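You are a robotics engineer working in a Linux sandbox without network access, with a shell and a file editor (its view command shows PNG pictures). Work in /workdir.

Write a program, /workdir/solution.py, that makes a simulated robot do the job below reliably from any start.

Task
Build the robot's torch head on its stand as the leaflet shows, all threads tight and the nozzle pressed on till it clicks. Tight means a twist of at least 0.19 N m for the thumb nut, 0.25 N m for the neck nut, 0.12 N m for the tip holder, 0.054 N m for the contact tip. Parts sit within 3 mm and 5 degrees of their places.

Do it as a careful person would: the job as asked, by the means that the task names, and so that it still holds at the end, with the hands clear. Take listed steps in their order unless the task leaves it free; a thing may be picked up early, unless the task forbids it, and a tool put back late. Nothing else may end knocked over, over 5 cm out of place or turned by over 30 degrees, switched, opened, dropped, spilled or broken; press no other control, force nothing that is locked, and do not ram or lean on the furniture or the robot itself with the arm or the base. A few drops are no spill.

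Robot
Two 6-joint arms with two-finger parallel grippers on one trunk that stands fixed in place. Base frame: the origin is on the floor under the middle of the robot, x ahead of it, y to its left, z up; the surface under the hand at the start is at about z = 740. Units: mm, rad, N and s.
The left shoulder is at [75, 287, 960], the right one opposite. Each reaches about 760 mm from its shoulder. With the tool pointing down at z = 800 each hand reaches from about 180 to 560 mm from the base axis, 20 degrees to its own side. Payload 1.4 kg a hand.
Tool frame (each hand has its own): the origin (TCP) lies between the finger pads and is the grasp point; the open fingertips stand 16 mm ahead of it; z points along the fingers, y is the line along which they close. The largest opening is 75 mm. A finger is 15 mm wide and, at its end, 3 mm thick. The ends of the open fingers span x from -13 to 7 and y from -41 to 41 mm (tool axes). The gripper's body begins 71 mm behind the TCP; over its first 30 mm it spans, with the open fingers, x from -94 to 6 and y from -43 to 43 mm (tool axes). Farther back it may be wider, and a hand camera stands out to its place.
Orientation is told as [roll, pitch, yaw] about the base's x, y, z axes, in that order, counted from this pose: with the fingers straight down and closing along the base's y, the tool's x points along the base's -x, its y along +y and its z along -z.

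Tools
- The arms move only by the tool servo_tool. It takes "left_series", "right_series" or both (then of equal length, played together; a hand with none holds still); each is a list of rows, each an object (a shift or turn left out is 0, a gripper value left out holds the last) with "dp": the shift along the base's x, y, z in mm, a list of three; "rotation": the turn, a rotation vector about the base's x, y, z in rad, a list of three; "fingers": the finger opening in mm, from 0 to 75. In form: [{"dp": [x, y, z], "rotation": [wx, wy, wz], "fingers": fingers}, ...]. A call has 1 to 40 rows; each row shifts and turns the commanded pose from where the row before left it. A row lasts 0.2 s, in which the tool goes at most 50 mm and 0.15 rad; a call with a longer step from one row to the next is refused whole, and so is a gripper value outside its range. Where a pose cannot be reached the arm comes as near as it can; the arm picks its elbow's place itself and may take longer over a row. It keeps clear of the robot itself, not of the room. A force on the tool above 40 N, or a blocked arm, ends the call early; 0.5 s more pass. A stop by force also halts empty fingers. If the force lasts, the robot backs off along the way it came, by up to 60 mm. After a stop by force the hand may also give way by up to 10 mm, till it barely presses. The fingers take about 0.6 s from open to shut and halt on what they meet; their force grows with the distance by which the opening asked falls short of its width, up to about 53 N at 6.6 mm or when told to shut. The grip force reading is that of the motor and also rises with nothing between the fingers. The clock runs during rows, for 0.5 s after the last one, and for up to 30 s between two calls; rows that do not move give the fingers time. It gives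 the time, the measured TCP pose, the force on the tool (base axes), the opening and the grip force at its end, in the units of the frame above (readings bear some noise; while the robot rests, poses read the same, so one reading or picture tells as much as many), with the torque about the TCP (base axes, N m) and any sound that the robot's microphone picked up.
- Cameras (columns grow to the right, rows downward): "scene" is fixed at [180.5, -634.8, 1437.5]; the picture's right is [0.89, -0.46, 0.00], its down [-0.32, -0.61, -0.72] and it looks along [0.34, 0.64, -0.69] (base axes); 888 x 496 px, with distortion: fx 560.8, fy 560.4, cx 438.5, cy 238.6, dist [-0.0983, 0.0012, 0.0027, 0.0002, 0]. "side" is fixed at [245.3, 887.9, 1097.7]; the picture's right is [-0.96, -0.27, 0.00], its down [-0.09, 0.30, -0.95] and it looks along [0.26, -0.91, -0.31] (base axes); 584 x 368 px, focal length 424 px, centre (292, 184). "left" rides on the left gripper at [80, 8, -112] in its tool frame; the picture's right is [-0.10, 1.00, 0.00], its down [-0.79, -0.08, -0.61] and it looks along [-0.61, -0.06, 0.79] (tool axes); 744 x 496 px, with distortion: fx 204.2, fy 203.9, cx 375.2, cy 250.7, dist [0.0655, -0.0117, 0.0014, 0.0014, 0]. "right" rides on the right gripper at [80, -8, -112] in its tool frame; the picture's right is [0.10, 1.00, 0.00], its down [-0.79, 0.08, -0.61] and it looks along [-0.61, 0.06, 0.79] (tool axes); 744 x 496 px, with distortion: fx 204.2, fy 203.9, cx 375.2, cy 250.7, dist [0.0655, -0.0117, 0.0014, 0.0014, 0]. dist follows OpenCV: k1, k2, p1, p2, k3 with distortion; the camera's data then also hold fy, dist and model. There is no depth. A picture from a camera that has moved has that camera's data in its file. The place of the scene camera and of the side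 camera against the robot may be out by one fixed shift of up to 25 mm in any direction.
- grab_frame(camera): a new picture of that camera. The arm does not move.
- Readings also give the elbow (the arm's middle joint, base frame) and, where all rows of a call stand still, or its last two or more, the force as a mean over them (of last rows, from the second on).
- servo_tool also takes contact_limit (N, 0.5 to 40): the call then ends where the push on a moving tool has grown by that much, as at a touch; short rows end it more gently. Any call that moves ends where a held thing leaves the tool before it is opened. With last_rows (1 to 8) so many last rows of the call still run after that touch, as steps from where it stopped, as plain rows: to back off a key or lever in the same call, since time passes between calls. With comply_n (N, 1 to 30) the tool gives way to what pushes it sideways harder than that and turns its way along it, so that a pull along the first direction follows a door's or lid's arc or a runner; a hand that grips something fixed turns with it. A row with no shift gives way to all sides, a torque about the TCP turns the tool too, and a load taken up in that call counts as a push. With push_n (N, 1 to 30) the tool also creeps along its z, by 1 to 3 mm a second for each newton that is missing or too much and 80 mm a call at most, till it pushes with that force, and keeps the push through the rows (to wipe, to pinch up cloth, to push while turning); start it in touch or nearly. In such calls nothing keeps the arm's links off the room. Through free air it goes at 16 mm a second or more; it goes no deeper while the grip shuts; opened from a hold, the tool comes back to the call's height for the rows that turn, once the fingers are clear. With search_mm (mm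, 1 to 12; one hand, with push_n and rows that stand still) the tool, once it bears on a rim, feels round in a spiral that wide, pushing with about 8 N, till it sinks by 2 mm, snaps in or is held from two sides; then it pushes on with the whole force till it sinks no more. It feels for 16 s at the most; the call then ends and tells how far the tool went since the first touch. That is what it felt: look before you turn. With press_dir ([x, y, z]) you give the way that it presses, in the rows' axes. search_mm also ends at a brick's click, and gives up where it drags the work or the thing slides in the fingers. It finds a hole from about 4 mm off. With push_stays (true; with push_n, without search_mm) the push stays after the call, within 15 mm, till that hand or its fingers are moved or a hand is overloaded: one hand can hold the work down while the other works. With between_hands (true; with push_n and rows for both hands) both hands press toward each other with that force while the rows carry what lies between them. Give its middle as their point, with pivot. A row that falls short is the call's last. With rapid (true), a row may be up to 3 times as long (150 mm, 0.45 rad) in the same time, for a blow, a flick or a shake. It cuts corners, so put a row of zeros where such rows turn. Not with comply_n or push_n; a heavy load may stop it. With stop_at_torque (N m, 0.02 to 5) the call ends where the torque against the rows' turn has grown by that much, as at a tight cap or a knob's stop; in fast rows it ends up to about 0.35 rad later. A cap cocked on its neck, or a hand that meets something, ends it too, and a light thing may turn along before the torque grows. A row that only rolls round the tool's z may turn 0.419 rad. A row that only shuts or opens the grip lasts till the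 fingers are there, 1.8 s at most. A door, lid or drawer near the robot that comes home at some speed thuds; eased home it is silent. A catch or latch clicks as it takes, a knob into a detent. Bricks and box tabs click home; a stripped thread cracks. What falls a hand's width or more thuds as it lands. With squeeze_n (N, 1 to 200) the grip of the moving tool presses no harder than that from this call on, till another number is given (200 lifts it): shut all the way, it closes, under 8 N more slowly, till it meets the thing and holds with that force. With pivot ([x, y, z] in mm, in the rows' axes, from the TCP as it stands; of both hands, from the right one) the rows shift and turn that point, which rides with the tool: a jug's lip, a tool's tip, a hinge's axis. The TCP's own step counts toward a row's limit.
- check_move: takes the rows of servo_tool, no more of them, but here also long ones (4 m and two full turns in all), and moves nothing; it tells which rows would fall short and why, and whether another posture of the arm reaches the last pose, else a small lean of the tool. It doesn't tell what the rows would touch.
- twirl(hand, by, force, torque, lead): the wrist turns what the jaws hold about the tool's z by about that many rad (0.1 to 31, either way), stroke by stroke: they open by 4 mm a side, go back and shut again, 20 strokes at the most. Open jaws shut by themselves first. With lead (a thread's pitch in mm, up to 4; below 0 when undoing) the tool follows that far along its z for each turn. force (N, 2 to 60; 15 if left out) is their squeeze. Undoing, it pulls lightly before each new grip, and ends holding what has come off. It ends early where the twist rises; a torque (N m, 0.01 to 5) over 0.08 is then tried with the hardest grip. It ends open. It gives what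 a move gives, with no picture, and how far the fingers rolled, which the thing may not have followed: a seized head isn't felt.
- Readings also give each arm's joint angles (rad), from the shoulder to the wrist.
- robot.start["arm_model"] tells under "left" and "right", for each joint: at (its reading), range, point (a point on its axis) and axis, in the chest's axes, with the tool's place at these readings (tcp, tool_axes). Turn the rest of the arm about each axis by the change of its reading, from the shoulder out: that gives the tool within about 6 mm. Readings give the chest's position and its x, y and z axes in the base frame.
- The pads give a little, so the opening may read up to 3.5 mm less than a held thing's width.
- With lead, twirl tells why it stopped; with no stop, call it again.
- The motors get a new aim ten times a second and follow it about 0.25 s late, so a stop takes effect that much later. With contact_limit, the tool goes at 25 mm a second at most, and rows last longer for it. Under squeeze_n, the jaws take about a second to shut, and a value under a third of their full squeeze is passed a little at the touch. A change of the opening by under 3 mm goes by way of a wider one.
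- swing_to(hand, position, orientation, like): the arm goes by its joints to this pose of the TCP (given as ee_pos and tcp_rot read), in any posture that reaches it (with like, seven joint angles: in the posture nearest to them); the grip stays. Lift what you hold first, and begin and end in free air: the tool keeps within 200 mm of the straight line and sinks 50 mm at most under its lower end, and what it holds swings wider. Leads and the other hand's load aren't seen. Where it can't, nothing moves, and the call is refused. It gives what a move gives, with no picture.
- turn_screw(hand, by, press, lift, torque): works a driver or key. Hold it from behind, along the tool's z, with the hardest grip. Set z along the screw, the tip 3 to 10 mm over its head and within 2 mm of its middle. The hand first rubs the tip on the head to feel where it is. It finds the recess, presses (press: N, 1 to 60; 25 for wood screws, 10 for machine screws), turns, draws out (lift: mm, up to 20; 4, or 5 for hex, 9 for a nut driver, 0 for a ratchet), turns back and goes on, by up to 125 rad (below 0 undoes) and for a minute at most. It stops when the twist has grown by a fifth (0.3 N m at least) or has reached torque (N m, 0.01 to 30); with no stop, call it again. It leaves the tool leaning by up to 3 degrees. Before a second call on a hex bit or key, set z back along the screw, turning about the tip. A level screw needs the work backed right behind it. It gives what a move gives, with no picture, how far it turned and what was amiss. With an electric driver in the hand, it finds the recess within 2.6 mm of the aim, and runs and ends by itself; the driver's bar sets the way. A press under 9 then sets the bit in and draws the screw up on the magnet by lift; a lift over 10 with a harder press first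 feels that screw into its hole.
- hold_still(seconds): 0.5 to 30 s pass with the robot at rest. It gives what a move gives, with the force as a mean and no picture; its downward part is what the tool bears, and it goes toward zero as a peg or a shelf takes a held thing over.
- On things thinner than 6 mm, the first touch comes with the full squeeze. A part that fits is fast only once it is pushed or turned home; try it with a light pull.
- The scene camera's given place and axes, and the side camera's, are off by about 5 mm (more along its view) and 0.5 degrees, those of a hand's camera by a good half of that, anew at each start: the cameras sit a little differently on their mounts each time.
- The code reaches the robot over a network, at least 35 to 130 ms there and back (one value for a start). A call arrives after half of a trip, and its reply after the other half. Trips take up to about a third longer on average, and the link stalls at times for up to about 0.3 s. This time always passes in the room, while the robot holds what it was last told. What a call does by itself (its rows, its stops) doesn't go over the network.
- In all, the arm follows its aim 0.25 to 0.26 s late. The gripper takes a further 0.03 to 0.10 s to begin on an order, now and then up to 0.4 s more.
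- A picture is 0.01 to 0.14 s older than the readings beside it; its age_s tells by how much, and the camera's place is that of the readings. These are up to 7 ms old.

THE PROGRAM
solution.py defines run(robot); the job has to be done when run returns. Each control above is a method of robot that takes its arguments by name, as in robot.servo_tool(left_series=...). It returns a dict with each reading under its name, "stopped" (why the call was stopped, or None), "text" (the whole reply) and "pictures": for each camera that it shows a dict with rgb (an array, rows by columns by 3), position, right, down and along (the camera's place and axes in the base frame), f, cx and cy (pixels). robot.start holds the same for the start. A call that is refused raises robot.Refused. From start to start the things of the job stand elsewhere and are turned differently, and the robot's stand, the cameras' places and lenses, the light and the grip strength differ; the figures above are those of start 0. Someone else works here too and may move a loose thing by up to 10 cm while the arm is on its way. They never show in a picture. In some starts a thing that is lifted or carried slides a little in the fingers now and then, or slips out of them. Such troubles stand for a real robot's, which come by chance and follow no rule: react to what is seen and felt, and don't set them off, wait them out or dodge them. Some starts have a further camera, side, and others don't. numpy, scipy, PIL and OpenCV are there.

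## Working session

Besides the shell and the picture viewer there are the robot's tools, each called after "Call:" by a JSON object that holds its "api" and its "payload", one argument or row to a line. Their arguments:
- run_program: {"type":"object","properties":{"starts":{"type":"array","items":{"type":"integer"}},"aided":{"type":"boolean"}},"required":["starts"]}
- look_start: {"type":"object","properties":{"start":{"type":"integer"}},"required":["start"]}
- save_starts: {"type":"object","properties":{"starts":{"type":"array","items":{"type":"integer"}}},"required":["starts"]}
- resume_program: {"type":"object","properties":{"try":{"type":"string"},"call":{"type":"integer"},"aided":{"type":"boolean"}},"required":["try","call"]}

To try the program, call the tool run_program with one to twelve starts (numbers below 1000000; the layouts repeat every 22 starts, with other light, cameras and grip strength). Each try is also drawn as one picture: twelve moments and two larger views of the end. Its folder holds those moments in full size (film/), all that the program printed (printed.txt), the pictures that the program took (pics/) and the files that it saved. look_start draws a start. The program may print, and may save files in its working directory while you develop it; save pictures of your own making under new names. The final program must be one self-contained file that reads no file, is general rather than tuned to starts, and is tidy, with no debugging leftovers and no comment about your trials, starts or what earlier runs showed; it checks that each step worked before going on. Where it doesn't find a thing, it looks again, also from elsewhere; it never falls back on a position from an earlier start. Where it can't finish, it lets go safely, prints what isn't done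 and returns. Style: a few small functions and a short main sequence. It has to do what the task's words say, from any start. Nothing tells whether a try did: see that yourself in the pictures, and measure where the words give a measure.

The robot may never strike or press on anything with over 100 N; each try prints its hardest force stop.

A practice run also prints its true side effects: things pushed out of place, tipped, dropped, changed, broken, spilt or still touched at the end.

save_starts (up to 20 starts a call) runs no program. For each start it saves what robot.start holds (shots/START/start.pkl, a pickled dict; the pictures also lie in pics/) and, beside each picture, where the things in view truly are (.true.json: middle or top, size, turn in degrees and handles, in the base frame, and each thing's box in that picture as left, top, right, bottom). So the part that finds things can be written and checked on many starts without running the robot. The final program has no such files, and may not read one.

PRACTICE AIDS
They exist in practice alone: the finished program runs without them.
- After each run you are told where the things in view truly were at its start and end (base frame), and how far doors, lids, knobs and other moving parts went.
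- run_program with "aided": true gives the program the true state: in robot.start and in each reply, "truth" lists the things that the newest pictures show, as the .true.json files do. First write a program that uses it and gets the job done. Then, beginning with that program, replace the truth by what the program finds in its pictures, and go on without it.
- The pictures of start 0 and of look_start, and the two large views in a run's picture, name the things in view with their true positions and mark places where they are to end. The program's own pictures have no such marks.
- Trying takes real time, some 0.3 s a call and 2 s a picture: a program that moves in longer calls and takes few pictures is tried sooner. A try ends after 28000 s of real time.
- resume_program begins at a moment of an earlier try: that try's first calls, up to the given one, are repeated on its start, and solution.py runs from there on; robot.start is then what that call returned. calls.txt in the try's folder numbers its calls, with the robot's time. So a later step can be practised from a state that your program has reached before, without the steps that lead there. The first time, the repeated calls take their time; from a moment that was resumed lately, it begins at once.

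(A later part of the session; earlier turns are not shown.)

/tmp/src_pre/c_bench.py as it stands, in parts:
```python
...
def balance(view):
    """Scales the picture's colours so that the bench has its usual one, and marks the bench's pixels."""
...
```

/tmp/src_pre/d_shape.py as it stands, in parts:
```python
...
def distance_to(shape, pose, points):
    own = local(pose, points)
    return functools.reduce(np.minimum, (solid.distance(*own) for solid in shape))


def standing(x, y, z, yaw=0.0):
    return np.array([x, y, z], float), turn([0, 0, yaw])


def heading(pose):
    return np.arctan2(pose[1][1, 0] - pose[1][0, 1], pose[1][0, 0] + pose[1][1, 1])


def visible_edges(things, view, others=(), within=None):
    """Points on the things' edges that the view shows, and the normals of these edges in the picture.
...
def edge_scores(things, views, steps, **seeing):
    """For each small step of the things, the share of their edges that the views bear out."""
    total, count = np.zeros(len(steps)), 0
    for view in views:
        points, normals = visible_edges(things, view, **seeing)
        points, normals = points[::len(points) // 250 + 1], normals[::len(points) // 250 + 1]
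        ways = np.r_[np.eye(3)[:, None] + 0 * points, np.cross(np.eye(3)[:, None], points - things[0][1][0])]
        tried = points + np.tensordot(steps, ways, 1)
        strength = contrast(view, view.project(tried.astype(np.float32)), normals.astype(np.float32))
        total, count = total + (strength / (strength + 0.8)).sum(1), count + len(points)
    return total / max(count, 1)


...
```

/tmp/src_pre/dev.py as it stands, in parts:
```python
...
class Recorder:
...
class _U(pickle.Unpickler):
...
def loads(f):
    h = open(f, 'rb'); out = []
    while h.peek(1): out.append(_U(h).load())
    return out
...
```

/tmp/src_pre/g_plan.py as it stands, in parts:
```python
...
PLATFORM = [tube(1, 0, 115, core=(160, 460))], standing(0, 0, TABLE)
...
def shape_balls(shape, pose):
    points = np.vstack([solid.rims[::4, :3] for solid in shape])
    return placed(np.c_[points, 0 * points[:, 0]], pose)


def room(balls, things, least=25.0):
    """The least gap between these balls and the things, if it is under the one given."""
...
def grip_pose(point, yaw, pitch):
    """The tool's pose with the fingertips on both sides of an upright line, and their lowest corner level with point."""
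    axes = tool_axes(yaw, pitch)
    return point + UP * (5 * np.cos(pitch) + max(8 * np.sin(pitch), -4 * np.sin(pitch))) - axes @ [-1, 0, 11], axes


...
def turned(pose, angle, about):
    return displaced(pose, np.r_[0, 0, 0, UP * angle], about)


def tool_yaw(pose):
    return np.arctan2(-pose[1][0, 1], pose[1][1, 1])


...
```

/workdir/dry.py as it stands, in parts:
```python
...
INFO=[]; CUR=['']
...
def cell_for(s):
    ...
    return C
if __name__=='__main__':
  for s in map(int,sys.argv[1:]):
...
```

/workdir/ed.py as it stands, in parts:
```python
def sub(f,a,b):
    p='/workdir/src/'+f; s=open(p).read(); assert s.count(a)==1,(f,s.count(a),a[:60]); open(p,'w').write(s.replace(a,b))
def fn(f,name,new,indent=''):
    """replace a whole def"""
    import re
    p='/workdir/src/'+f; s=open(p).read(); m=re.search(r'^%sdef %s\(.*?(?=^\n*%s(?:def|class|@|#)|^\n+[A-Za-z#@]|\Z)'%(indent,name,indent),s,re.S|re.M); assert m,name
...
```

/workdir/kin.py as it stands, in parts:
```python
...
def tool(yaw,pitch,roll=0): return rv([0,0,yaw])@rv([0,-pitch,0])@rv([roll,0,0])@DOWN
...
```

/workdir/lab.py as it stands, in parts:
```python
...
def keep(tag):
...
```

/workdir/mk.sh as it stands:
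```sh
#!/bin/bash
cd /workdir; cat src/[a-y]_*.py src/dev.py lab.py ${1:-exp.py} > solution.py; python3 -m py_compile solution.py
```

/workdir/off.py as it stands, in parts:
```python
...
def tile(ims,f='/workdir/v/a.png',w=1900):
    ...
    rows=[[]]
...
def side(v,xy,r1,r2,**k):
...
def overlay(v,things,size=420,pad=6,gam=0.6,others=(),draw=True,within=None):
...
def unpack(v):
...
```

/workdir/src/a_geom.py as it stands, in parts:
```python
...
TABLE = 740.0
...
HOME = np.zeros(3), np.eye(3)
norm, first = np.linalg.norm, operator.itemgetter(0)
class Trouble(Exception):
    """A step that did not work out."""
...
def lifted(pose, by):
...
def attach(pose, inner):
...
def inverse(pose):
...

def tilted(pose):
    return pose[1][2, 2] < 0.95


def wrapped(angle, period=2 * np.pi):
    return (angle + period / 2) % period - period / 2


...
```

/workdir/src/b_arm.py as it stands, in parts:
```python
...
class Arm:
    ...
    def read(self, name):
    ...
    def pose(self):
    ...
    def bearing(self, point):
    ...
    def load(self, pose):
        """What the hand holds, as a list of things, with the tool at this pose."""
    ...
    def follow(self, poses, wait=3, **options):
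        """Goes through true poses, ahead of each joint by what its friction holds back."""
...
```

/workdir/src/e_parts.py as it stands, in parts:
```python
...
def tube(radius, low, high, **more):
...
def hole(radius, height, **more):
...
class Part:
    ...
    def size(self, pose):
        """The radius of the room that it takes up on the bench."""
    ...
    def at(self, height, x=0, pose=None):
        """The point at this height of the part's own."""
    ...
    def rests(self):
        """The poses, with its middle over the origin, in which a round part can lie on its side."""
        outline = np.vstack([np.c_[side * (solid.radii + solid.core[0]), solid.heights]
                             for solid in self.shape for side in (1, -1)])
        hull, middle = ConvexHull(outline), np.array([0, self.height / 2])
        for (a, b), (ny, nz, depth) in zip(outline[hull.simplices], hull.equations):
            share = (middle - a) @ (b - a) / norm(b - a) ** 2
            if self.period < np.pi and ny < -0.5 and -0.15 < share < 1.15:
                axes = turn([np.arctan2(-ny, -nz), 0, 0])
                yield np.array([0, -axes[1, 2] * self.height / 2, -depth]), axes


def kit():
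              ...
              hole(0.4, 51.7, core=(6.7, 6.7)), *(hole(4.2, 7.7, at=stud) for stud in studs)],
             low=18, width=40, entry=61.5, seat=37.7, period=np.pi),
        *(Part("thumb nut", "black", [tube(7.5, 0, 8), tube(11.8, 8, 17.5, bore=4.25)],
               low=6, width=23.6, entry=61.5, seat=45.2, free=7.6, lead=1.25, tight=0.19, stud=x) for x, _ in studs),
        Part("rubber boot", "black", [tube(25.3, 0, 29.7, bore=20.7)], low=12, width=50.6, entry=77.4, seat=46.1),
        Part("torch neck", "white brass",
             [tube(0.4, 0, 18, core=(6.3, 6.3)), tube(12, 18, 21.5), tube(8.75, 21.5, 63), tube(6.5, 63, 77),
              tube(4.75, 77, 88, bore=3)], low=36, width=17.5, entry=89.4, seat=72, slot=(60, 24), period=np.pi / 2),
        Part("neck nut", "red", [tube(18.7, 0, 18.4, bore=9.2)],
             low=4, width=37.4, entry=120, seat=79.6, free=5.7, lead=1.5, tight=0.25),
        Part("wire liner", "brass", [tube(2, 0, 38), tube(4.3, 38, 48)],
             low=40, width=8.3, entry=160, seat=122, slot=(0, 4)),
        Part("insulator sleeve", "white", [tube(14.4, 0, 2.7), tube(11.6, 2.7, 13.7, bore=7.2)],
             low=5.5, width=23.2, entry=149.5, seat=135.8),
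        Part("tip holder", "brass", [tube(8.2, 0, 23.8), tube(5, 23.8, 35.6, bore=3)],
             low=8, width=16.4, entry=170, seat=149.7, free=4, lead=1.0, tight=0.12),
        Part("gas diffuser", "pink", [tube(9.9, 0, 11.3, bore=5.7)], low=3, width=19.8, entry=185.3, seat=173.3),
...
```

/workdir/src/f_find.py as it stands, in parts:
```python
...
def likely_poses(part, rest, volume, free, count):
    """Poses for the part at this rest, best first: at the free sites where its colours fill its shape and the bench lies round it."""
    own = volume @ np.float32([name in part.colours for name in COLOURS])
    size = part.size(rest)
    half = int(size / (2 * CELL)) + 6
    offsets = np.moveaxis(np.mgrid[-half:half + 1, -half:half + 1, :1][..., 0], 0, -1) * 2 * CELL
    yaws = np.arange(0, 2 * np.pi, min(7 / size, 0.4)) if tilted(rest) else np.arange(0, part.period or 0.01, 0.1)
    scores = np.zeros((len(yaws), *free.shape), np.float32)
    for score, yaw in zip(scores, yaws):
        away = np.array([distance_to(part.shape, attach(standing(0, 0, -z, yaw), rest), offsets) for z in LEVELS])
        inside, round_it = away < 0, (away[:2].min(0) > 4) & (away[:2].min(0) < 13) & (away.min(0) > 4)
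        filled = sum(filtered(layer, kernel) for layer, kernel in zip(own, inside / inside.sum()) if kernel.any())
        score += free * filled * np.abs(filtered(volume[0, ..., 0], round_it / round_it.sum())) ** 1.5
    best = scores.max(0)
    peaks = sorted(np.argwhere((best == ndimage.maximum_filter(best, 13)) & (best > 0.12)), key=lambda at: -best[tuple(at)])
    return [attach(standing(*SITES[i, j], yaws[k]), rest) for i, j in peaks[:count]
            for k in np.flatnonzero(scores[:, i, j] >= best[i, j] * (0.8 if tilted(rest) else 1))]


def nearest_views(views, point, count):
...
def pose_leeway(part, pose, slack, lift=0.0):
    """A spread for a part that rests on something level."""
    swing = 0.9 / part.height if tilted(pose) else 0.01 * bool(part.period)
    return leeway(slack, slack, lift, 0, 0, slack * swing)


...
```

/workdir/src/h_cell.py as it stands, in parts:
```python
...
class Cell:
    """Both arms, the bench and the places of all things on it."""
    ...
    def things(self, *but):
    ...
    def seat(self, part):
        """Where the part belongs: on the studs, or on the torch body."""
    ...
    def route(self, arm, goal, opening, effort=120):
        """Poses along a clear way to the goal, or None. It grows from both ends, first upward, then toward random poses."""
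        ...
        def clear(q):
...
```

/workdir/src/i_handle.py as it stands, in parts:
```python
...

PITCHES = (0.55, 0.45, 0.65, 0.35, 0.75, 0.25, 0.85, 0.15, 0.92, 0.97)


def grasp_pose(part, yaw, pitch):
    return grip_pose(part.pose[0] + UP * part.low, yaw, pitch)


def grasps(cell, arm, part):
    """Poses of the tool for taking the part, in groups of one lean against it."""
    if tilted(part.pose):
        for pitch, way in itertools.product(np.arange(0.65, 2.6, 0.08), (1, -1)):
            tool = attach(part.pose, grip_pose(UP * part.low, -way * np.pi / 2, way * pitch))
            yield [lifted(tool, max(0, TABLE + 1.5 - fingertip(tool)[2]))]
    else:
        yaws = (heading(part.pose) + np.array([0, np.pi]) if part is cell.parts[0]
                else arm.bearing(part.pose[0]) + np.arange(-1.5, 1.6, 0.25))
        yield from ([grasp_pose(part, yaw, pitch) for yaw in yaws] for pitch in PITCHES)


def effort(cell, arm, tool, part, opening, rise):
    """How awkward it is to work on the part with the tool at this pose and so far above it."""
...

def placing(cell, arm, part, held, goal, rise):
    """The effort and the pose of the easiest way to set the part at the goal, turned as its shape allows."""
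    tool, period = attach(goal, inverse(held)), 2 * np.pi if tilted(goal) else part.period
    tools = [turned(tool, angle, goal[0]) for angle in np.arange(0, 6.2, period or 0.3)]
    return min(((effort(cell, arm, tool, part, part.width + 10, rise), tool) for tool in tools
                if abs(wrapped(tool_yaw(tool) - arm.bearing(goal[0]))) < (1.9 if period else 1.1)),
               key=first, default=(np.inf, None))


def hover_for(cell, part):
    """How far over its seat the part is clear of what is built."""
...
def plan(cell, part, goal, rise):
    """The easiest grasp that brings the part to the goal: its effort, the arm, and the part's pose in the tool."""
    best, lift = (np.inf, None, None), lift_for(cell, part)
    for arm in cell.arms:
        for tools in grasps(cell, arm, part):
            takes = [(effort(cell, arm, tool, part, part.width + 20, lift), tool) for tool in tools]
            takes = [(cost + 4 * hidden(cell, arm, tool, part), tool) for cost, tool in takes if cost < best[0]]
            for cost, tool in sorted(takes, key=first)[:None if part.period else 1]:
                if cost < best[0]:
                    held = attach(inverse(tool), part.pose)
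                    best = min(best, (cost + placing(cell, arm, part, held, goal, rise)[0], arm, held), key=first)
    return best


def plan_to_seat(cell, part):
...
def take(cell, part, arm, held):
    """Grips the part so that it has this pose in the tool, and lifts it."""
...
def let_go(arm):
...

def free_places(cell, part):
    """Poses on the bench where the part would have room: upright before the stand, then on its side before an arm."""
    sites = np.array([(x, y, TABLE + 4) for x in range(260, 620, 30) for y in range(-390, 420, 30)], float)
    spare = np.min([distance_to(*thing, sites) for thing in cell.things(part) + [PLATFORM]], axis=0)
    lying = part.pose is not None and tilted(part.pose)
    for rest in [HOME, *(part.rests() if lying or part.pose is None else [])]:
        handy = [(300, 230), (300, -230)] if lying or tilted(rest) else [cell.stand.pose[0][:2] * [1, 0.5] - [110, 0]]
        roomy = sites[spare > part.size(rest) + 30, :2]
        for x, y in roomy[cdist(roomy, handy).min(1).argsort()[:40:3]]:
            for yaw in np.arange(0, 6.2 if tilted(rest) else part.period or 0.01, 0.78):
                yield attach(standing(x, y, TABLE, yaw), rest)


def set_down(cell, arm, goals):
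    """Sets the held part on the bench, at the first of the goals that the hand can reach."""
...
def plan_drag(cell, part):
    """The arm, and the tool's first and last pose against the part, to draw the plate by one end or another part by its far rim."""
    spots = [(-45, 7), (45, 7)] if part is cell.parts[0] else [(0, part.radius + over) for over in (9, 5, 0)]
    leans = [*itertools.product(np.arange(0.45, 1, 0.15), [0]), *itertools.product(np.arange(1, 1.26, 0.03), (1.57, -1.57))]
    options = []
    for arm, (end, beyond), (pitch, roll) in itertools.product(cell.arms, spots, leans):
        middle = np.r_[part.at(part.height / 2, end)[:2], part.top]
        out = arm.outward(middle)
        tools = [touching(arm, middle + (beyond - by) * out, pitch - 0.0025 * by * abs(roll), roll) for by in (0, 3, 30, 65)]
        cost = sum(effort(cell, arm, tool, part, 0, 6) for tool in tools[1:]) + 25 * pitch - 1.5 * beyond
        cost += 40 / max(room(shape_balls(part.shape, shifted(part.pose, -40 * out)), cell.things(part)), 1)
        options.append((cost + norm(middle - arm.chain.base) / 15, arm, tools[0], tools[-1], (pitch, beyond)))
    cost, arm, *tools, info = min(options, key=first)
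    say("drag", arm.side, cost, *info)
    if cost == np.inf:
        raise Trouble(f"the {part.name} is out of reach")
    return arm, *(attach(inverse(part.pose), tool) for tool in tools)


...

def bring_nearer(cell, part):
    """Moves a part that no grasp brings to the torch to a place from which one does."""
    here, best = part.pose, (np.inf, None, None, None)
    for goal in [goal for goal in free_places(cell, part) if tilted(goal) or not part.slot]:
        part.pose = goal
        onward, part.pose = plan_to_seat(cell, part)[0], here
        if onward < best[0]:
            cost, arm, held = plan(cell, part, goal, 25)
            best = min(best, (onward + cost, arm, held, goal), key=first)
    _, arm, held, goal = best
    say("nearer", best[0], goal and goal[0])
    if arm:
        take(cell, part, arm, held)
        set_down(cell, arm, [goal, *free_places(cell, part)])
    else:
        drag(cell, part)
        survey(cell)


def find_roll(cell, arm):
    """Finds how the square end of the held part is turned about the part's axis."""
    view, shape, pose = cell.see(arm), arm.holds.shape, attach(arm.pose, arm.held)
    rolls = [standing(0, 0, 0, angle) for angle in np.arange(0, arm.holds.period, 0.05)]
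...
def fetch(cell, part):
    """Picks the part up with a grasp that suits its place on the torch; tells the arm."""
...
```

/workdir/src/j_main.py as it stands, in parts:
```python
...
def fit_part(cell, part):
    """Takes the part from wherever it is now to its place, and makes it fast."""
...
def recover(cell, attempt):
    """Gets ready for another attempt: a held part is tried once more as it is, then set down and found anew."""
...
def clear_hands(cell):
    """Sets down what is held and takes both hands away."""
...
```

View /workdir/v/a.png

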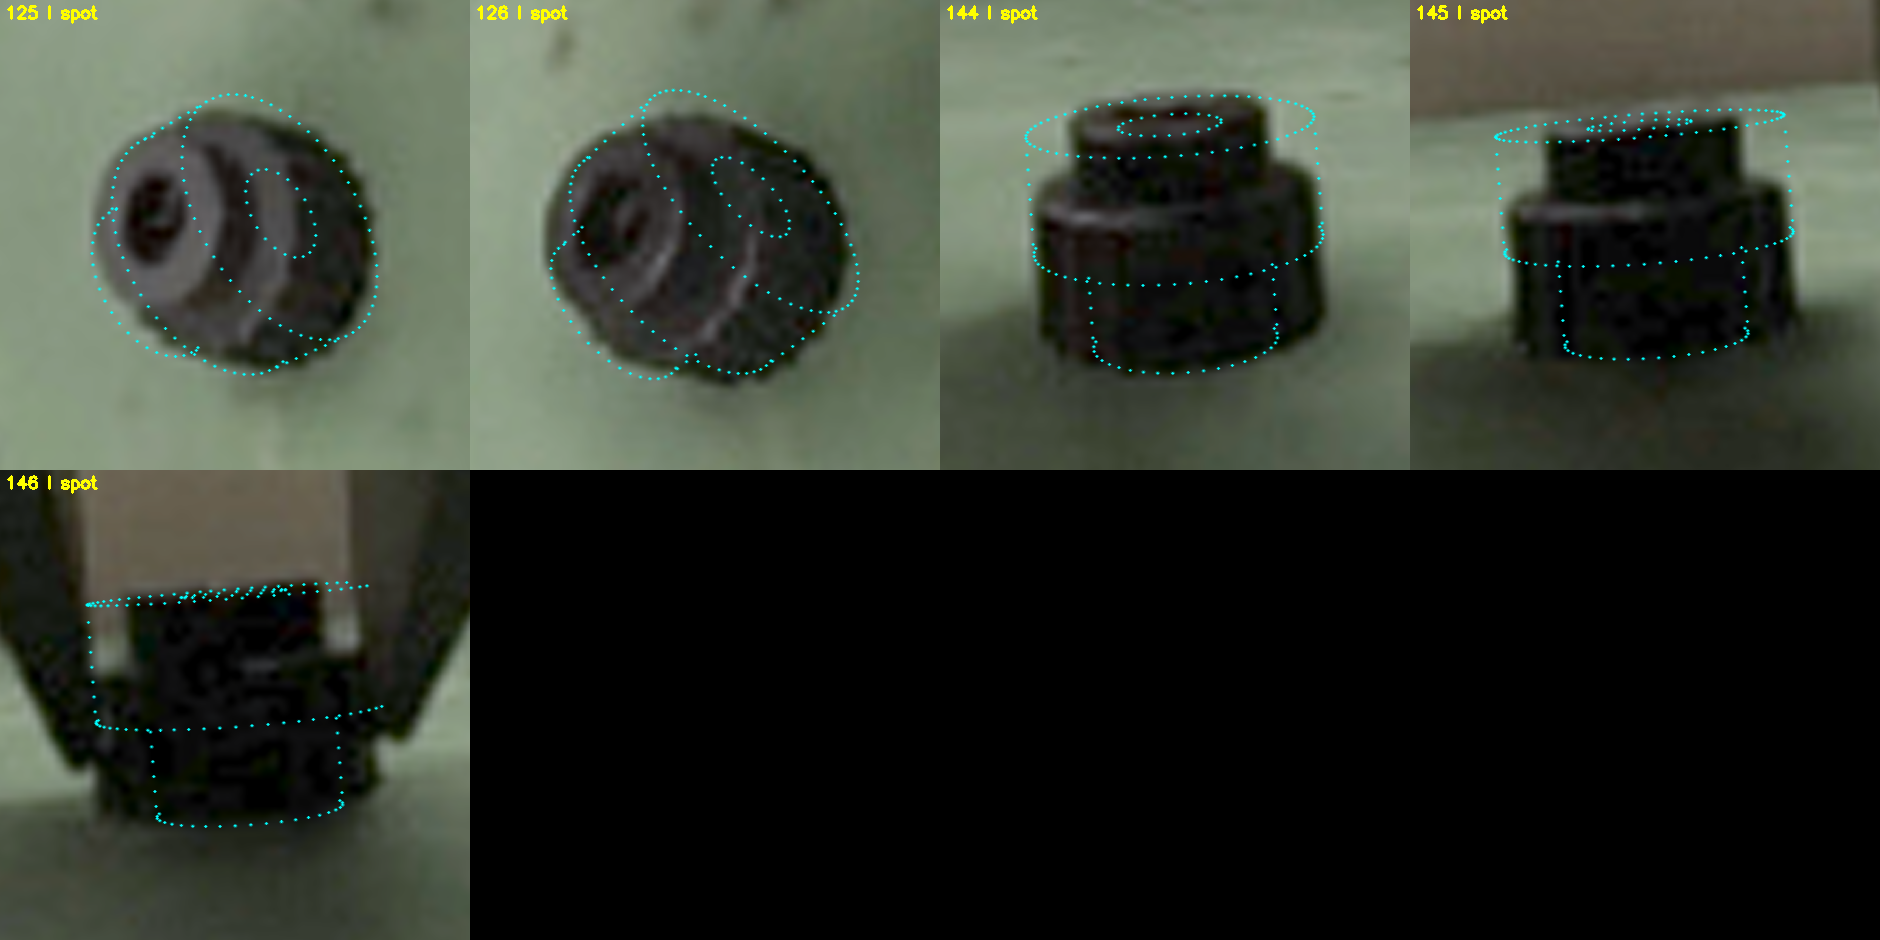

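```bash
cd /workdir && for d in runs/051_start*; do echo "$d: $(grep -h 'TROUBLE' $d/log.txt | cut -c1-70 | tr -s ' ' | tr '\n' ';')"; done; cat runs/051_*/log.txt | grep '!!' | cut -c13- | sed 's/row [0-9]*//; s/[0-9.]\+/N/g' | cut -c1-130 | sort | uniq -c | sort -rn | head -12; cat > t58.py <<'EOF'
import sys,glob,re,collections,numpy as np
A=collections.defaultdict(list); G=collections.defaultdict(list); M=collections.defaultdict(list); K=collections.defaultdict(list); RS=collections.defaultdict(list); SP=collections.defaultdict(list)
for d in sorted(glob.glob(f'runs/{sys.argv[1]}_*')):
    part=None
    for l in open(d+'/log.txt'):
        w=l.split()
        if len(w)<3: continue
        if w[2]=='PART': part=' '.join(w[3:]); A[part].append(0); K[part].append(0)
        elif w[2]=='blocked': A[part][-1]+=1
        elif w[2]=='stroke': K[part][-1]+=1
        elif len(w)>4 and w[3]=='gauge': G[part].append(float(w[4]))
        elif len(w)>4 and w[3]=='measure': M[part].append(float(w[4]))
        elif len(w)>4 and w[3]=='spot': last=float(w[4])
        elif w[2]=='rests': RS[part].append([float(x) for x in re.findall(r'-?\d+\.\d*',l.split('[')[1])][:3]+[last])
for p in A:
    r=np.array(RS[p]); print(f'{p:17s} tries',''.join(map(str,A[p])),'gauge',np.percentile(G[p],[0,10,50]).round(2),'meas',np.percentile(M[p],[0,10,50]).round(2) if M[p] else '','strokes',(min(K[p]),max(K[p])) if M[p] else '','rest xy',np.hypot(r[:,0],r[:,1]).max().round(1),'z',r[:,2].min(),r[:,2].max(),'sc',r[:,3].min())
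EOF
python3 t58.py 051
```

```text
runs/051_start120:  575 1236 TROUBLE the neck nut is not where it was;
runs/051_start121:  50 211 TROUBLE the insulating plate is not where it was;
runs/051_start122: 
runs/051_start123: 
runs/051_start124: 
runs/051_start125:  481 1066 TROUBLE the rubber boot is not where it was;
runs/051_start126:  212 480 TROUBLE the thumb nut is not where it was; 263 625 TROUBLE the thumb nut is not where it was; 429 1141 TROUBLE the thumb nut has left the fingers; 474 1314 TROUBLE the thumb nut is out of reach; 518 1517 TROUBLE the thumb nut is out of reach; 562 1704 TROUBLE the thumb nut is out of reach;
runs/051_start127: 
runs/051_start128:  49 199 TROUBLE the insulating plate is not where it was;
runs/051_start129:  803 1844 TROUBLE the insulator sleeve is not where it was;
runs/051_start130: 
runs/051_start131: 
    116 !! stopped in  (left hand): the torque grew by the amount asked; the commanded pose is n 
     44 !! stopped in  (left hand): the torque grew by the amount asked; the commanded pose is  
     26 !! stopped in  (right hand): the torque grew by the amount asked; the commanded pose is  
     11 !!  ['heard: snap']
     10 !! stopped in  (right hand): the torque grew by the amount asked; the commanded pose is 
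      2 !! stopped in  (left hand): the arm was blocked; the commanded pose is now the measured  
      1 !! stopped in  (left hand): the held thing left the tool; the commanded pose is now the ['heard: thud']
      1 !! stopped in  (left hand): the force on the tool passed its limit at N N (the reading 
      1 !!  ["left hand out of reach, approached as far as the arm can:  (row N: the arm can't take that pose from this"]
insulating plate  tries 111111312131 gauge [0.61 0.65 0.69] meas  strokes  rest xy 1.3 z 0.15 0.71 sc 0.62
torch body        tries 111111211111 gauge [0.56 0.59 0.62] meas  strokes  rest xy 0.7 z 0.31 1.26 sc 0.57
thumb nut         tries 11111111111101111111112 gauge [0.51 0.53 0.59] meas [0.53 0.56 0.64] strokes (0, 24) rest xy 0.5 z -1.11 0.5 sc 0.55
rubber boot       tries 11111111111 gauge [0.56 0.58 0.61] meas  strokes  rest xy 1.2 z 0.15 1.22 sc 0.6
torch neck        tries 11112111111 gauge [0.54 0.58 0.6 ] meas  strokes  rest xy 0.8 z -0.48 0.67 sc 0.6
neck nut          tries 11111111111 gauge [0.6  0.63 0.66] meas [0.61 0.64 0.67] strokes (7, 10) rest xy 0.8 z -0.25 1.03 sc 0.63
wire liner        tries 21121112111 gauge [0.54 0.63 0.69] meas  strokes  rest xy 0.3 z -1.35 -0.39 sc 0.67
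insulator sleeve  tries 11111111111 gauge [0.5  0.53 0.59] meas  strokes  rest xy 0.6 z 0.02 1.05 sc 0.53
tip holder        tries 11122211111 gauge [0.61 0.63 0.67] meas [0.65 0.68 0.71] strokes (10, 16) rest xy 0.8 z -0.1 1.52 sc 0.67
gas diffuser      tries 21121111113 gauge [0.56 0.57 0.61] meas  strokes  rest xy 0.5 z 0.36 1.23 sc 0.6
contact tip       tries 11111121111 gauge [0.52 0.56 0.59] meas [0.61 0.67 0.74] strokes (11, 18) rest xy 0.7 z -0.88 0.51 sc 0.67
gas nozzle        tries 11111111211 gauge [0.57 0.61 0.64] meas  strokes  rest xy 1.1 z -2.6 1.0 sc 0.69
```

```bash
cd /workdir && cat > t59.py <<'EOF'
exec(open('off.py').read())
def say(*a): pass
C=load('runs/051_start126/st_3.pkl')['cell']; S=loads('runs/051_start126/shots.pkl')
V=[s[1] for s in S[147:166]]
for v in V: unpack(v); balance(v)
part=C.parts[2]; rest=[r for r in part.rests()]; print([np.arccos(r[1][2,2]).round(2) for r in rest],[r[0] for r in rest]); print(C.parts[4].pose[0],part.pose[0])
near=nearest_views(V,part.pose[0],5); ims=[]
for v in near:
    print(edge_scores([part.thing],[v],np.zeros((1,6)),others=C.things(part)),len(visible_edges([part.thing],v,others=C.things(part))[0]),len(visible_edges([part.thing],v)[0]))
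    ims.append(overlay(v,[part.thing],370,pad=25))
tile(ims)
EOF
python3 t59.py
```

```text
[np.float64(1.57), np.float64(1.08)] [array([ 0.  ,  8.75, 11.8 ]), array([0.  , 7.71, 6.61])]
[540.36 416.02 740.  ] [560.07 395.91 746.61]
[0.] 0 141
[0.] 0 130
[0.55] 1 141
[0.61] 67 166
```

View /workdir/v/a.png

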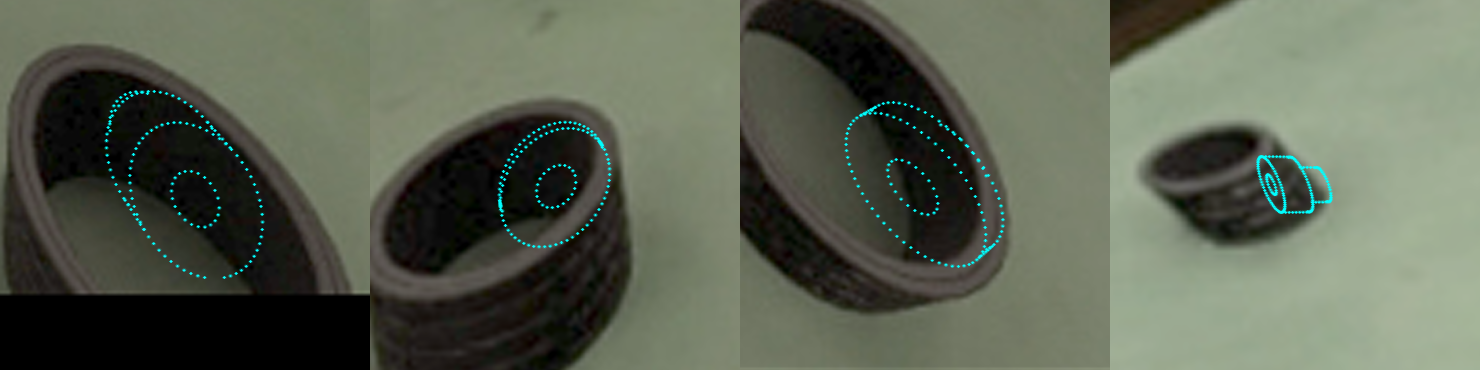

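```bash
cd /workdir && cat > t60.py <<'EOF'
exec(open('off.py').read())
import collections
N=collections.defaultdict(list)
for d in sorted(glob.glob('runs/051_*'))+sorted(glob.glob('runs/046_*')):
    try: C=load(d+'/st_1.pkl')['cell']
    except Exception: continue
    h=open(d+'/shots.pkl','rb'); V=[]
    while True:
        s=_U(h).load()
        if s[0]!='survey': break
        V.append(s[1]); s[1].raw=np.zeros((496,744,3),np.uint8)
    for p in C.parts[1:]:
        near=nearest_views(V,p.pose[0],5); N[p.name].append(sum(len(visible_edges([p.thing],v,others=C.things(p))[0]) for v in near))
for k,v in N.items(): print(k,sorted(v)[:5],int(np.median(v)))
EOF
python3 t60.py; cat runs/051_*/log.txt | grep confirm | grep -v None | awk '{n=$4" "$5; if(!(n in m)||$NF<m[n])m[n]=$NF} END{for(k in m)print k,m[k]}' | grep -v "\[" | tr '\n' ';'
```

```text
torch body [2146, 2488, 2575, 2674, 3104] 3323
thumb nut [448, 451, 459, 460, 461] 726
rubber boot [1070, 1070, 1429, 1430, 1539] 1660
torch neck [1103, 1135, 1414, 1416, 1416] 1740
neck nut [588, 907, 910, 911, 943] 1131
wire liner [232, 262, 264, 264, 264] 265
insulator sleeve [933, 952, 1015, 1046, 1062] 1222
tip holder [522, 833, 836, 859, 859] 864
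gas diffuser [342, 357, 449, 515, 559] 643
contact tip [336, 344, 345, 345, 345] 419
gas nozzle [889, 1067, 1146, 1189, 1190] 1430
torch neck 0.57;insulator sleeve 0.6;insulating plate 0.7;contact tip 0.61;torch body 0.62;neck nut 0.76;thumb nut 0.57;gas diffuser 0.66;rubber boot 0.65;wire liner 0.61;tip holder 0.66;gas nozzle 0.64;
```

```bash
cd /workdir && cp -r src src_old4 && cat > /tmp/e2.py <<'EOF'
exec(open('ed.py').read())
sub('a_geom.py','''def tilted(pose):
    return pose[1][2, 2] < 0.95
''','''def tilted(pose):
    return pose[1][2, 2] < 0.95


def lying(pose):
    return abs(pose[1][2, 2]) < 0.95
''')
sub('d_shape.py','return total / max(count, 1)','return total / max(count, 30 * len(views))')
sub('e_parts.py','''in which a round part can lie on its side."""''','''in which a round part can lie on its side or stand on its head."""''')
sub('e_parts.py','''        for (a, b), (ny, nz, depth)''','''        headed = len(self.shape) > 1 and self.height < 2 * self.radius
        for (a, b), (ny, nz, depth)''')
sub('e_parts.py','if self.period < np.pi and ny < -0.5 and -0.15','if self.period < np.pi and (ny < -0.5 or headed and nz > 0.99) and -0.15')
sub('e_parts.py','[tube(18.7, 0, 18.4, bore=9.2)]','[tube(18.7, 0, 18.4, bore=9.2), hole(14, 0.01)]')
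sub('f_find.py','min(7 / size, 0.4)) if tilted(rest) else','min(7 / size, 0.4)) if lying(rest) else')
sub('f_find.py','(0.8 if tilted(rest) else 1)','(0.8 if lying(rest) else 1)')
sub('f_find.py','swing = 0.9 / part.height if tilted(pose) else','swing = 0.9 / part.height if lying(pose) else')
fn('i_handle.py','grasp_pose','''
def grasp_pose(part, yaw, pitch):
    x, y, z = part.at(part.low + 8)
    return grip_pose(np.array([x, y, max(z - 8, TABLE + 1.5)]), yaw, pitch)
''')
fn('i_handle.py','grasps','''
def grasps(cell, arm, part):
    """Poses of the tool for taking the part, in groups of one pitch."""
    if lying(part.pose):
        yaws = np.arctan2(*part.pose[1][1::-1, 2]) + np.array([0, np.pi])
    elif part is cell.parts[0]:
        yaws = heading(part.pose) + np.array([0, np.pi])
    else:
        yaws = arm.bearing(part.pose[0]) + np.arange(-1.5, 1.6, 0.25)
    return [[grasp_pose(part, yaw, pitch) for yaw in yaws] for pitch in PITCHES + BACK_PITCHES * int(tilted(part.pose))]
''')
sub('i_handle.py','''0.92, 0.97)
''','''0.92, 0.97)
BACK_PITCHES = (-0.1, -0.3, -0.45, -0.6, -0.7)
''')
fn('i_handle.py','placing','''
def placing(cell, arm, part, held, goal, rise):
    """The effort and the pose of the easiest way to set the part at the goal, turned as its shape allows."""
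    period = 0 if lying(goal) else part.period
    tools = [attach(attach(goal, standing(0, 0, 0, angle)), inverse(held)) for angle in np.arange(0, 6.2, period or 0.3)]
    return min(((effort(cell, arm, tool, part, part.width + 10, rise), tool) for tool in tools
                if abs(wrapped(tool_yaw(tool) - arm.bearing(goal[0]))) < (1.9 if period else 1.1) and abs(tool[1][2, 1]) < 0.16),
               key=first, default=(np.inf, None))
''')
sub('i_handle.py','[:None if part.period else 1]','[:None if part.period or lying(part.pose) else 1]')
sub('i_handle.py','''    if tilted(part.pose):
        part.pose = turned(''','''    if lying(part.pose):
        part.pose = turned(''')
fn('i_handle.py','free_places','''
def free_places(cell, part):
    """Poses on the bench where the part would have room: upright, then on its side. A fallen part is turned close to an arm."""
    sites = np.array([(x, y, TABLE + 4) for x in range(260, 620, 30) for y in range(-390, 420, 30)], float)
    spare = np.min([distance_to(*thing, sites) for thing in cell.things(part) + [PLATFORM]], axis=0)
    fallen = tilted(part.pose) if part.pose else False
    for rest in [HOME, *(filter(lying, part.rests()) if fallen or part.pose is None else [])]:
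        handy = [(300, 230), (300, -230)] if fallen or lying(rest) else [cell.stand.pose[0][:2] * [1, 0.5] - [110, 0]]
        roomy = sites[spare > part.size(rest) + 30, :2]
        for x, y in roomy[cdist(roomy, handy).min(1).argsort()[:40:3]]:
            for yaw in np.arange(0, 6.2 if lying(rest) else part.period or 0.01, 0.78):
                yield attach(standing(x, y, TABLE, yaw), rest)
''')
sub('i_handle.py','np.arange(1, 1.26, 0.03)','np.arange(1.15, 1.26, 0.03)')
fn('i_handle.py','bring_nearer','''
def bring_nearer(cell, part):
    """Moves a part that no grasp brings to the torch to a place from which one does; one on its head is laid on its side."""
    here, best = part.pose, (np.inf, None, None, None)
    for goal in [goal for goal in free_places(cell, part) if lying(goal) or not part.slot]:
        cost, arm, held = plan(cell, part, goal, 25)
        if cost < best[0] and (lying(here) or not tilted(here)):
            part.pose = goal
            cost, part.pose = cost + plan_to_seat(cell, part)[0], here
        best = min(best, (cost, arm, held, goal), key=first)
        if best[0] < 4:
            break
    _, arm, held, goal = best
    say("nearer", best[0], goal and goal[0])
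    if arm:
        take(cell, part, arm, held)
        set_down(cell, arm, [goal, *free_places(cell, part)])
    else:
        drag(cell, part)
    if not arm or lying(part.pose):
        survey(cell)
''')
EOF
python3 /tmp/e2.py && cat > t55.py <<'EOF'
exec(open('dry.py').read().split("if __name__")[0])
import sys
def survey(C): INFO.append('survey')
def drag(C,p): raise Trouble('drag')
s=int(sys.argv[1])
for name,xy in (('thumb nut',(380,200)),('neck nut',(400,-100)),('tip holder',(400,250)),('gas nozzle',(420,-200)),('insulator sleeve',(560,250)),('torch neck',(420,200)),('contact tip',(420,200)),('wire liner',(420,200)))[int(sys.argv[2])::2]:
  for k in range(3):
    for yaw in (0.3,2.0,4.6):
        C=cell_for(s); part=[p for p in C.parts if p.name==name][0]
        for p in C.parts[:C.parts.index(part)]: p.pose=C.seat(p); p.done=True
        rests=list(part.rests())
        if k>=len(rests) or yaw>1 and not lying(rests[k]): break
        part.pose=attach(standing(*xy,740,yaw),rests[k]); t=time.time(); INFO.clear(); CUR[0]=name
        if room(shape_balls(*part.thing),C.things(part))<10: print('occupied'); break
        try: fit_part(C,part); r='ok'
        except Trouble as e: r=str(e)
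        print(name,np.arccos(rests[k][1][2,2]).round(1),yaw,round(time.time()-t),r,*INFO,flush=True)
EOF
(timeout 560 python3 t55.py 2 0 > o1.txt 2>&1 &  timeout 560 python3 t55.py 2 1 > o2.txt 2>&1; wait); cat o1.txt o2.txt | tail -50
```

```text
thumb nut 1.6 0.3 63 ok mb nut:inf survey
thumb nut 1.6 2.0 51 ok mb nut:inf survey
thumb nut 1.6 4.6 5 ok mb nut:inf
thumb nut 3.1 0.3 84 ok mb nut:inf survey mb nut:inf survey
thumb nut 1.1 0.3 2 ok
thumb nut 1.1 2.0 2 ok
thumb nut 1.1 4.6 4 ok mb nut:inf
tip holder 1.6 0.3 2 ok
tip holder 1.6 2.0 1 ok
tip holder 1.6 4.6 3 ok holder:inf
insulator sleeve 3.1 0.3 29 ok sleeve:inf survey sleeve:inf survey
insulator sleeve 1.8 0.3 18 ok sleeve:inf survey
insulator sleeve 1.8 2.0 14 ok sleeve:inf survey
insulator sleeve 1.8 4.6 15 ok sleeve:inf survey
contact tip 1.6 0.3 19 ok ct tip:inf survey
contact tip 1.6 2.0 1 ok
contact tip 1.6 4.6 12 ok ct tip:inf survey
neck nut 1.6 0.3 2 ok
neck nut 1.6 2.0 6 ok ck nut:inf survey
neck nut 1.6 4.6 40 ok ck nut:inf survey
neck nut 3.1 0.3 32 ok ck nut:inf survey ck nut:9
gas nozzle 1.6 0.3 1 ok
gas nozzle 1.6 2.0 7 ok nozzle:inf survey
gas nozzle 1.6 4.6 9 ok nozzle:inf survey
torch neck 1.6 0.3 18 ok h neck:inf survey
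torch neck 1.6 2.0 1 ok
torch neck 1.6 4.6 9 ok h neck:inf survey
wire liner 1.5 0.3 29 ok  liner:inf survey
wire liner 1.5 2.0 25 ok  liner:inf survey
wire liner 1.5 4.6 7 ok  liner:inf survey
```

```bash
cd /workdir && grep -l "left the fingers\|not in the fingers" runs/0[45]*/log.txt | while read f; do echo "== $f"; grep -B3 -m2 "left the fingers\|not in the fingers" $f | cut -c1-150 | tr -s ' '; done; cat t33.py | head -20; python3 t33.py 051 | tail -20 | cut -c1-200
```

```text
== runs/044_start67/log.txt
 532 1054 opening 15.6 54.6
 533 1055 #138 spot 0.51 [-1.61 -0.89 0. ] [ 0. 0. -0.] [(0.65,)]
 534 1057 !! stopped in row 11 (left hand): the force on the tool passed its limit at 42 N (the reading 
 534 1057 TROUBLE the torch neck has left the fingers
== runs/044_start73/log.txt
 56 190 opening 45.7 51.0
 57 191 #22 spot 0.67 [0.16 0.41 0. ] [0. 0. 0.1] [(0.83,)]
 59 195 !! stopped in row 16 (left hand): the held thing left the tool; the commanded pose is now the ['heard: thud']
 59 195 TROUBLE the insulating plate has left the fingers
--
 644 1307 !! stopped in row 5 (left hand): the force on the tool passed its limit at 40 N (the readings 
 644 1307 TROUBLE the left arm did not get through: stopped in row 5 (left hand): the force on the tool passed its limit at 40 N (the readings are f
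 645 1310 !! stopped in row 12 (left hand): the force on the tool passed its limit at 40 N (the reading 
 645 1310 TROUBLE the torch neck has left the fingers
== runs/046_start101/log.txt
 109 318 opening 39.5 55.8
 110 320 #33 spot 0.69 [0.08 0.11 0. ] [ 0. 0. -0.] [(0.68,)]
 111 321 !! stopped in row 11 (left hand): the held thing left the tool; the commanded pose is now the 
 111 321 TROUBLE the torch body has left the fingers
--
 1318 2507 opening 22.1 56.2
 1319 2508 #362 spot 0.54 [ 0.6 -0.01 0. ] [0. 0. 0.] [(0.52,)]
 1321 2513 !! stopped in row 20 (left hand): the held thing left the tool; the commanded pose is now the ['heard: thud']
 1321 2513 TROUBLE the insulator sleeve has left the fingers
== runs/046_start108/log.txt
 109 350 opening 45.9 56.9
 110 352 #44 spot 0.71 [2.5 0.28 0. ] [0. 0. 0.1] [(0.56,)]
 112 355 !! stopped in row 8 (left hand): the held thing left the tool; the commanded pose is now the 
 112 355 TROUBLE the insulating plate has left the fingers
== runs/051_start126/log.txt
 426 1136 opening 22.2 54.1
 427 1137 #146 spot 0.51 [-0.01 -1.13 0. ] [0. 0. 0.] [(0.67,)]
 429 1141 !! stopped in row 15 (left hand): the held thing left the tool; the commanded pose is now the ['heard: thud']
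 429 1141 TROUBLE the thumb nut has left the fingers
import glob,re,numpy as np,collections,sys
num=lambda w:[float(x) for x in re.findall(r'-?\d+\.?\d*',w)]
for f in sorted(glob.glob(f'runs/{sys.argv[1]}_start*/log.txt')):
    out=[]; first=False
    for l in open(f):
        w=l.split(None,2)[2].strip() if len(l.split())>2 else ''
        if w.startswith('PART'): part=w[5:].split()[-1][:4]
        if w.startswith('watcher'): first=True; wt='' if 'None' not in w else '(nowatch)'
        if ' gauge ' in w:
            g=num(w)[1:8]; d=np.linalg.norm(g[1:4]); a=np.linalg.norm(g[4:7])
            if first or d>3 or a>3 or g[0]<0.5: out.append(f"{part if first else '+'}{wt if first else ''} {d:.1f}/{a:.0f}"+(f"s{g[0]}" if g[0]<0.55 else ''))
            first=False
    print(f.split('start')[1][:3],', '.join(out))
120 plat 0.2/0, body 0.7/1, nut 0.5/0s0.52, nut 0.6/0, boot 1.1/1, neck 2.0/1, nut 1.6/1, line 0.6/1, + 3.0/4, slee 0.8/1s0.54, hold 0.8/1, diff 1.2/2, tip 0.9/0s0.52, nozz 0.9/1
121 plat 0.6/0, body 0.3/0, nut 2.4/0s0.54, nut 1.1/2, boot 0.1/1, neck 0.6/1, nut 0.6/1, line 1.5/0, slee 1.4/0, hold 0.5/0, diff 2.0/0, tip 0.6/0, nozz 0.3/0
122 plat 0.2/0, body 0.3/1, nut 1.5/1s0.53, nut 0.4/1, boot 0.2/1, neck 1.2/0, nut 0.3/1, line 1.2/0, slee 1.6/1, hold 0.8/0, diff 1.6/0, tip 0.8/0, nozz 0.7/1
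123 plat 0.8/0, body 0.6/0, nut 0.1/2, nut 2.9/0, boot 0.9/1, neck 0.7/1, nut 0.6/1, line 3.2/0, slee 1.8/1, hold 1.4/2, diff 2.8/8, tip 1.5/0, nozz 1.0/0
124 plat 0.9/0, body 0.8/0, nut 1.4/2s0.54, nut 1.2/1s0.53, boot 0.3/0, neck 1.9/1, nut 0.2/1, line 1.9/0, slee 0.9/1, hold 6.5/2, diff 0.5/1, tip 1.9/0, nozz 1.7/0
125 plat 1.0/0, body 0.3/0, nut 0.4/0s0.53, nut 1.3/0s0.51, boot 0.9/0, neck 0.4/1, + 3.1/1, nut 0.4/1, line 1.8/0, slee 1.2/1, hold 0.4/1, diff 0.7/1, tip 1.6/0, nozz 2.3/1
126 plat 4.7/2, body 0.7/0
127 plat 0.2/0, body 0.1/0, nut 0.8/1, nut 0.6/0, boot 6.7/1, neck 1.3/0, nut 2.1/1, line 2.0/0, slee 1.4/1, hold 1.3/0, diff 1.0/1, tip 5.0/0, + 1.8/11, + 6.8/2, + 1.7/7, nozz 1.3/0
128 plat 0.9/0, body 2.0/2, nut 3.5/1s0.52, + 0.6/3s0.52, nut 0.5/0, boot 1.2/0, neck 1.3/1, nut 0.4/0, line 0.6/0, slee 0.4/2, hold 0.5/1, diff 1.2/1, tip 0.9/0, nozz 1.3/3
129 plat 0.2/0, body 0.1/0, nut 1.4/1, nut 1.2/1, boot 1.2/0, neck 1.2/1, nut 0.6/0, line 1.6/0, slee 1.1/1, hold 1.8/0, diff 0.6/1, tip 0.8/0, nozz 0.2/0
130 plat 0.6/0, body 4.4/3, nut 0.9/0s0.54, nut 0.7/0s0.52, boot 1.1/1, neck 1.4/0, nut 0.7/1, line 2.9/0, slee 0.4/0s0.51, hold 1.0/1, diff 0.3/0, tip 2.0/2, nozz 1.4/0
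131 plat 0.4/0, body 0.1/0, nut 0.8/1, nut 1.2/0, boot 0.5/0, neck 1.3/1, nut 0.9/1, line 0.7/0, slee 0.6/1, hold 0.2/0, diff 1.1/1, + 4.2/13, + 3.7/10, + 0.6/6, + 4.6/16, tip 0.9/0, nozz 0.3/0
```

```bash
cd /workdir && cat > exp_drop.py <<'EOF'
_install,_put=install,put
DROP=set(); RNG=None
def put(cell,arm):
    part=arm.holds
    if part.name in DROP:
        DROP.discard(part.name); rise=hover_for(cell,part); tool=placing(cell,arm,part,arm.held,cell.seat(part),rise)[1]
        path=cell.route(arm,lifted(tool,rise),arm.opening); k=min(int(RNG.integers(5,20)),len(path)-6)
        arm.follow(path[:k],wait=0); say('DROPPING',part.name,arm.foot); let_go(arm); raise Trouble('test drop')
    return _put(cell,arm)
def run(robot):
    global RB,C,RNG
    RB=Recorder(robot); C=Cell(RB); RNG=np.random.default_rng(int(robot.start['pictures']['left']['rgb'].sum()))
    try:
        survey(C); keep(0)
        far=lambda p: min(norm(p.pose[0][:2]-a.chain.base[:2]) for a in C.arms)
        part=max(C.parts[2:4],key=far)
        if far(part)>705:
            Cell.next_part=property(lambda c:part)
            say('PART',part.name,part.pose[0],far(part))
            for k in range(3):
                try: arm=fetch(C,part); set_down(C,arm,free_places(C,part)); print('fetched',k); break
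                except Trouble as e: say('TROUBLE',e); recover(C,0)
            return
        DROP.update(['torch neck','wire liner','tip holder','contact tip','gas nozzle'])
        todo=[p for p in C.parts if p.name not in('thumb nut','rubber boot','neck nut','insulator sleeve','gas diffuser')]; res=[]
        for part in todo:
            Cell.next_part=property(lambda c,p=part:p)
            say('PART',part.name); ok=_install(C,part); keep(C.parts.index(part)+1); res.append((part.name[-6:],ok))
            if not ok:
                clear_hands(C)
                if part.name in('torch neck','tip holder'): break
        print(res)
    except Exception: print(traceback.format_exc()[-700:]); say(traceback.format_exc())
EOF
./mk.sh exp_drop.py
```

```text
(no output)
```

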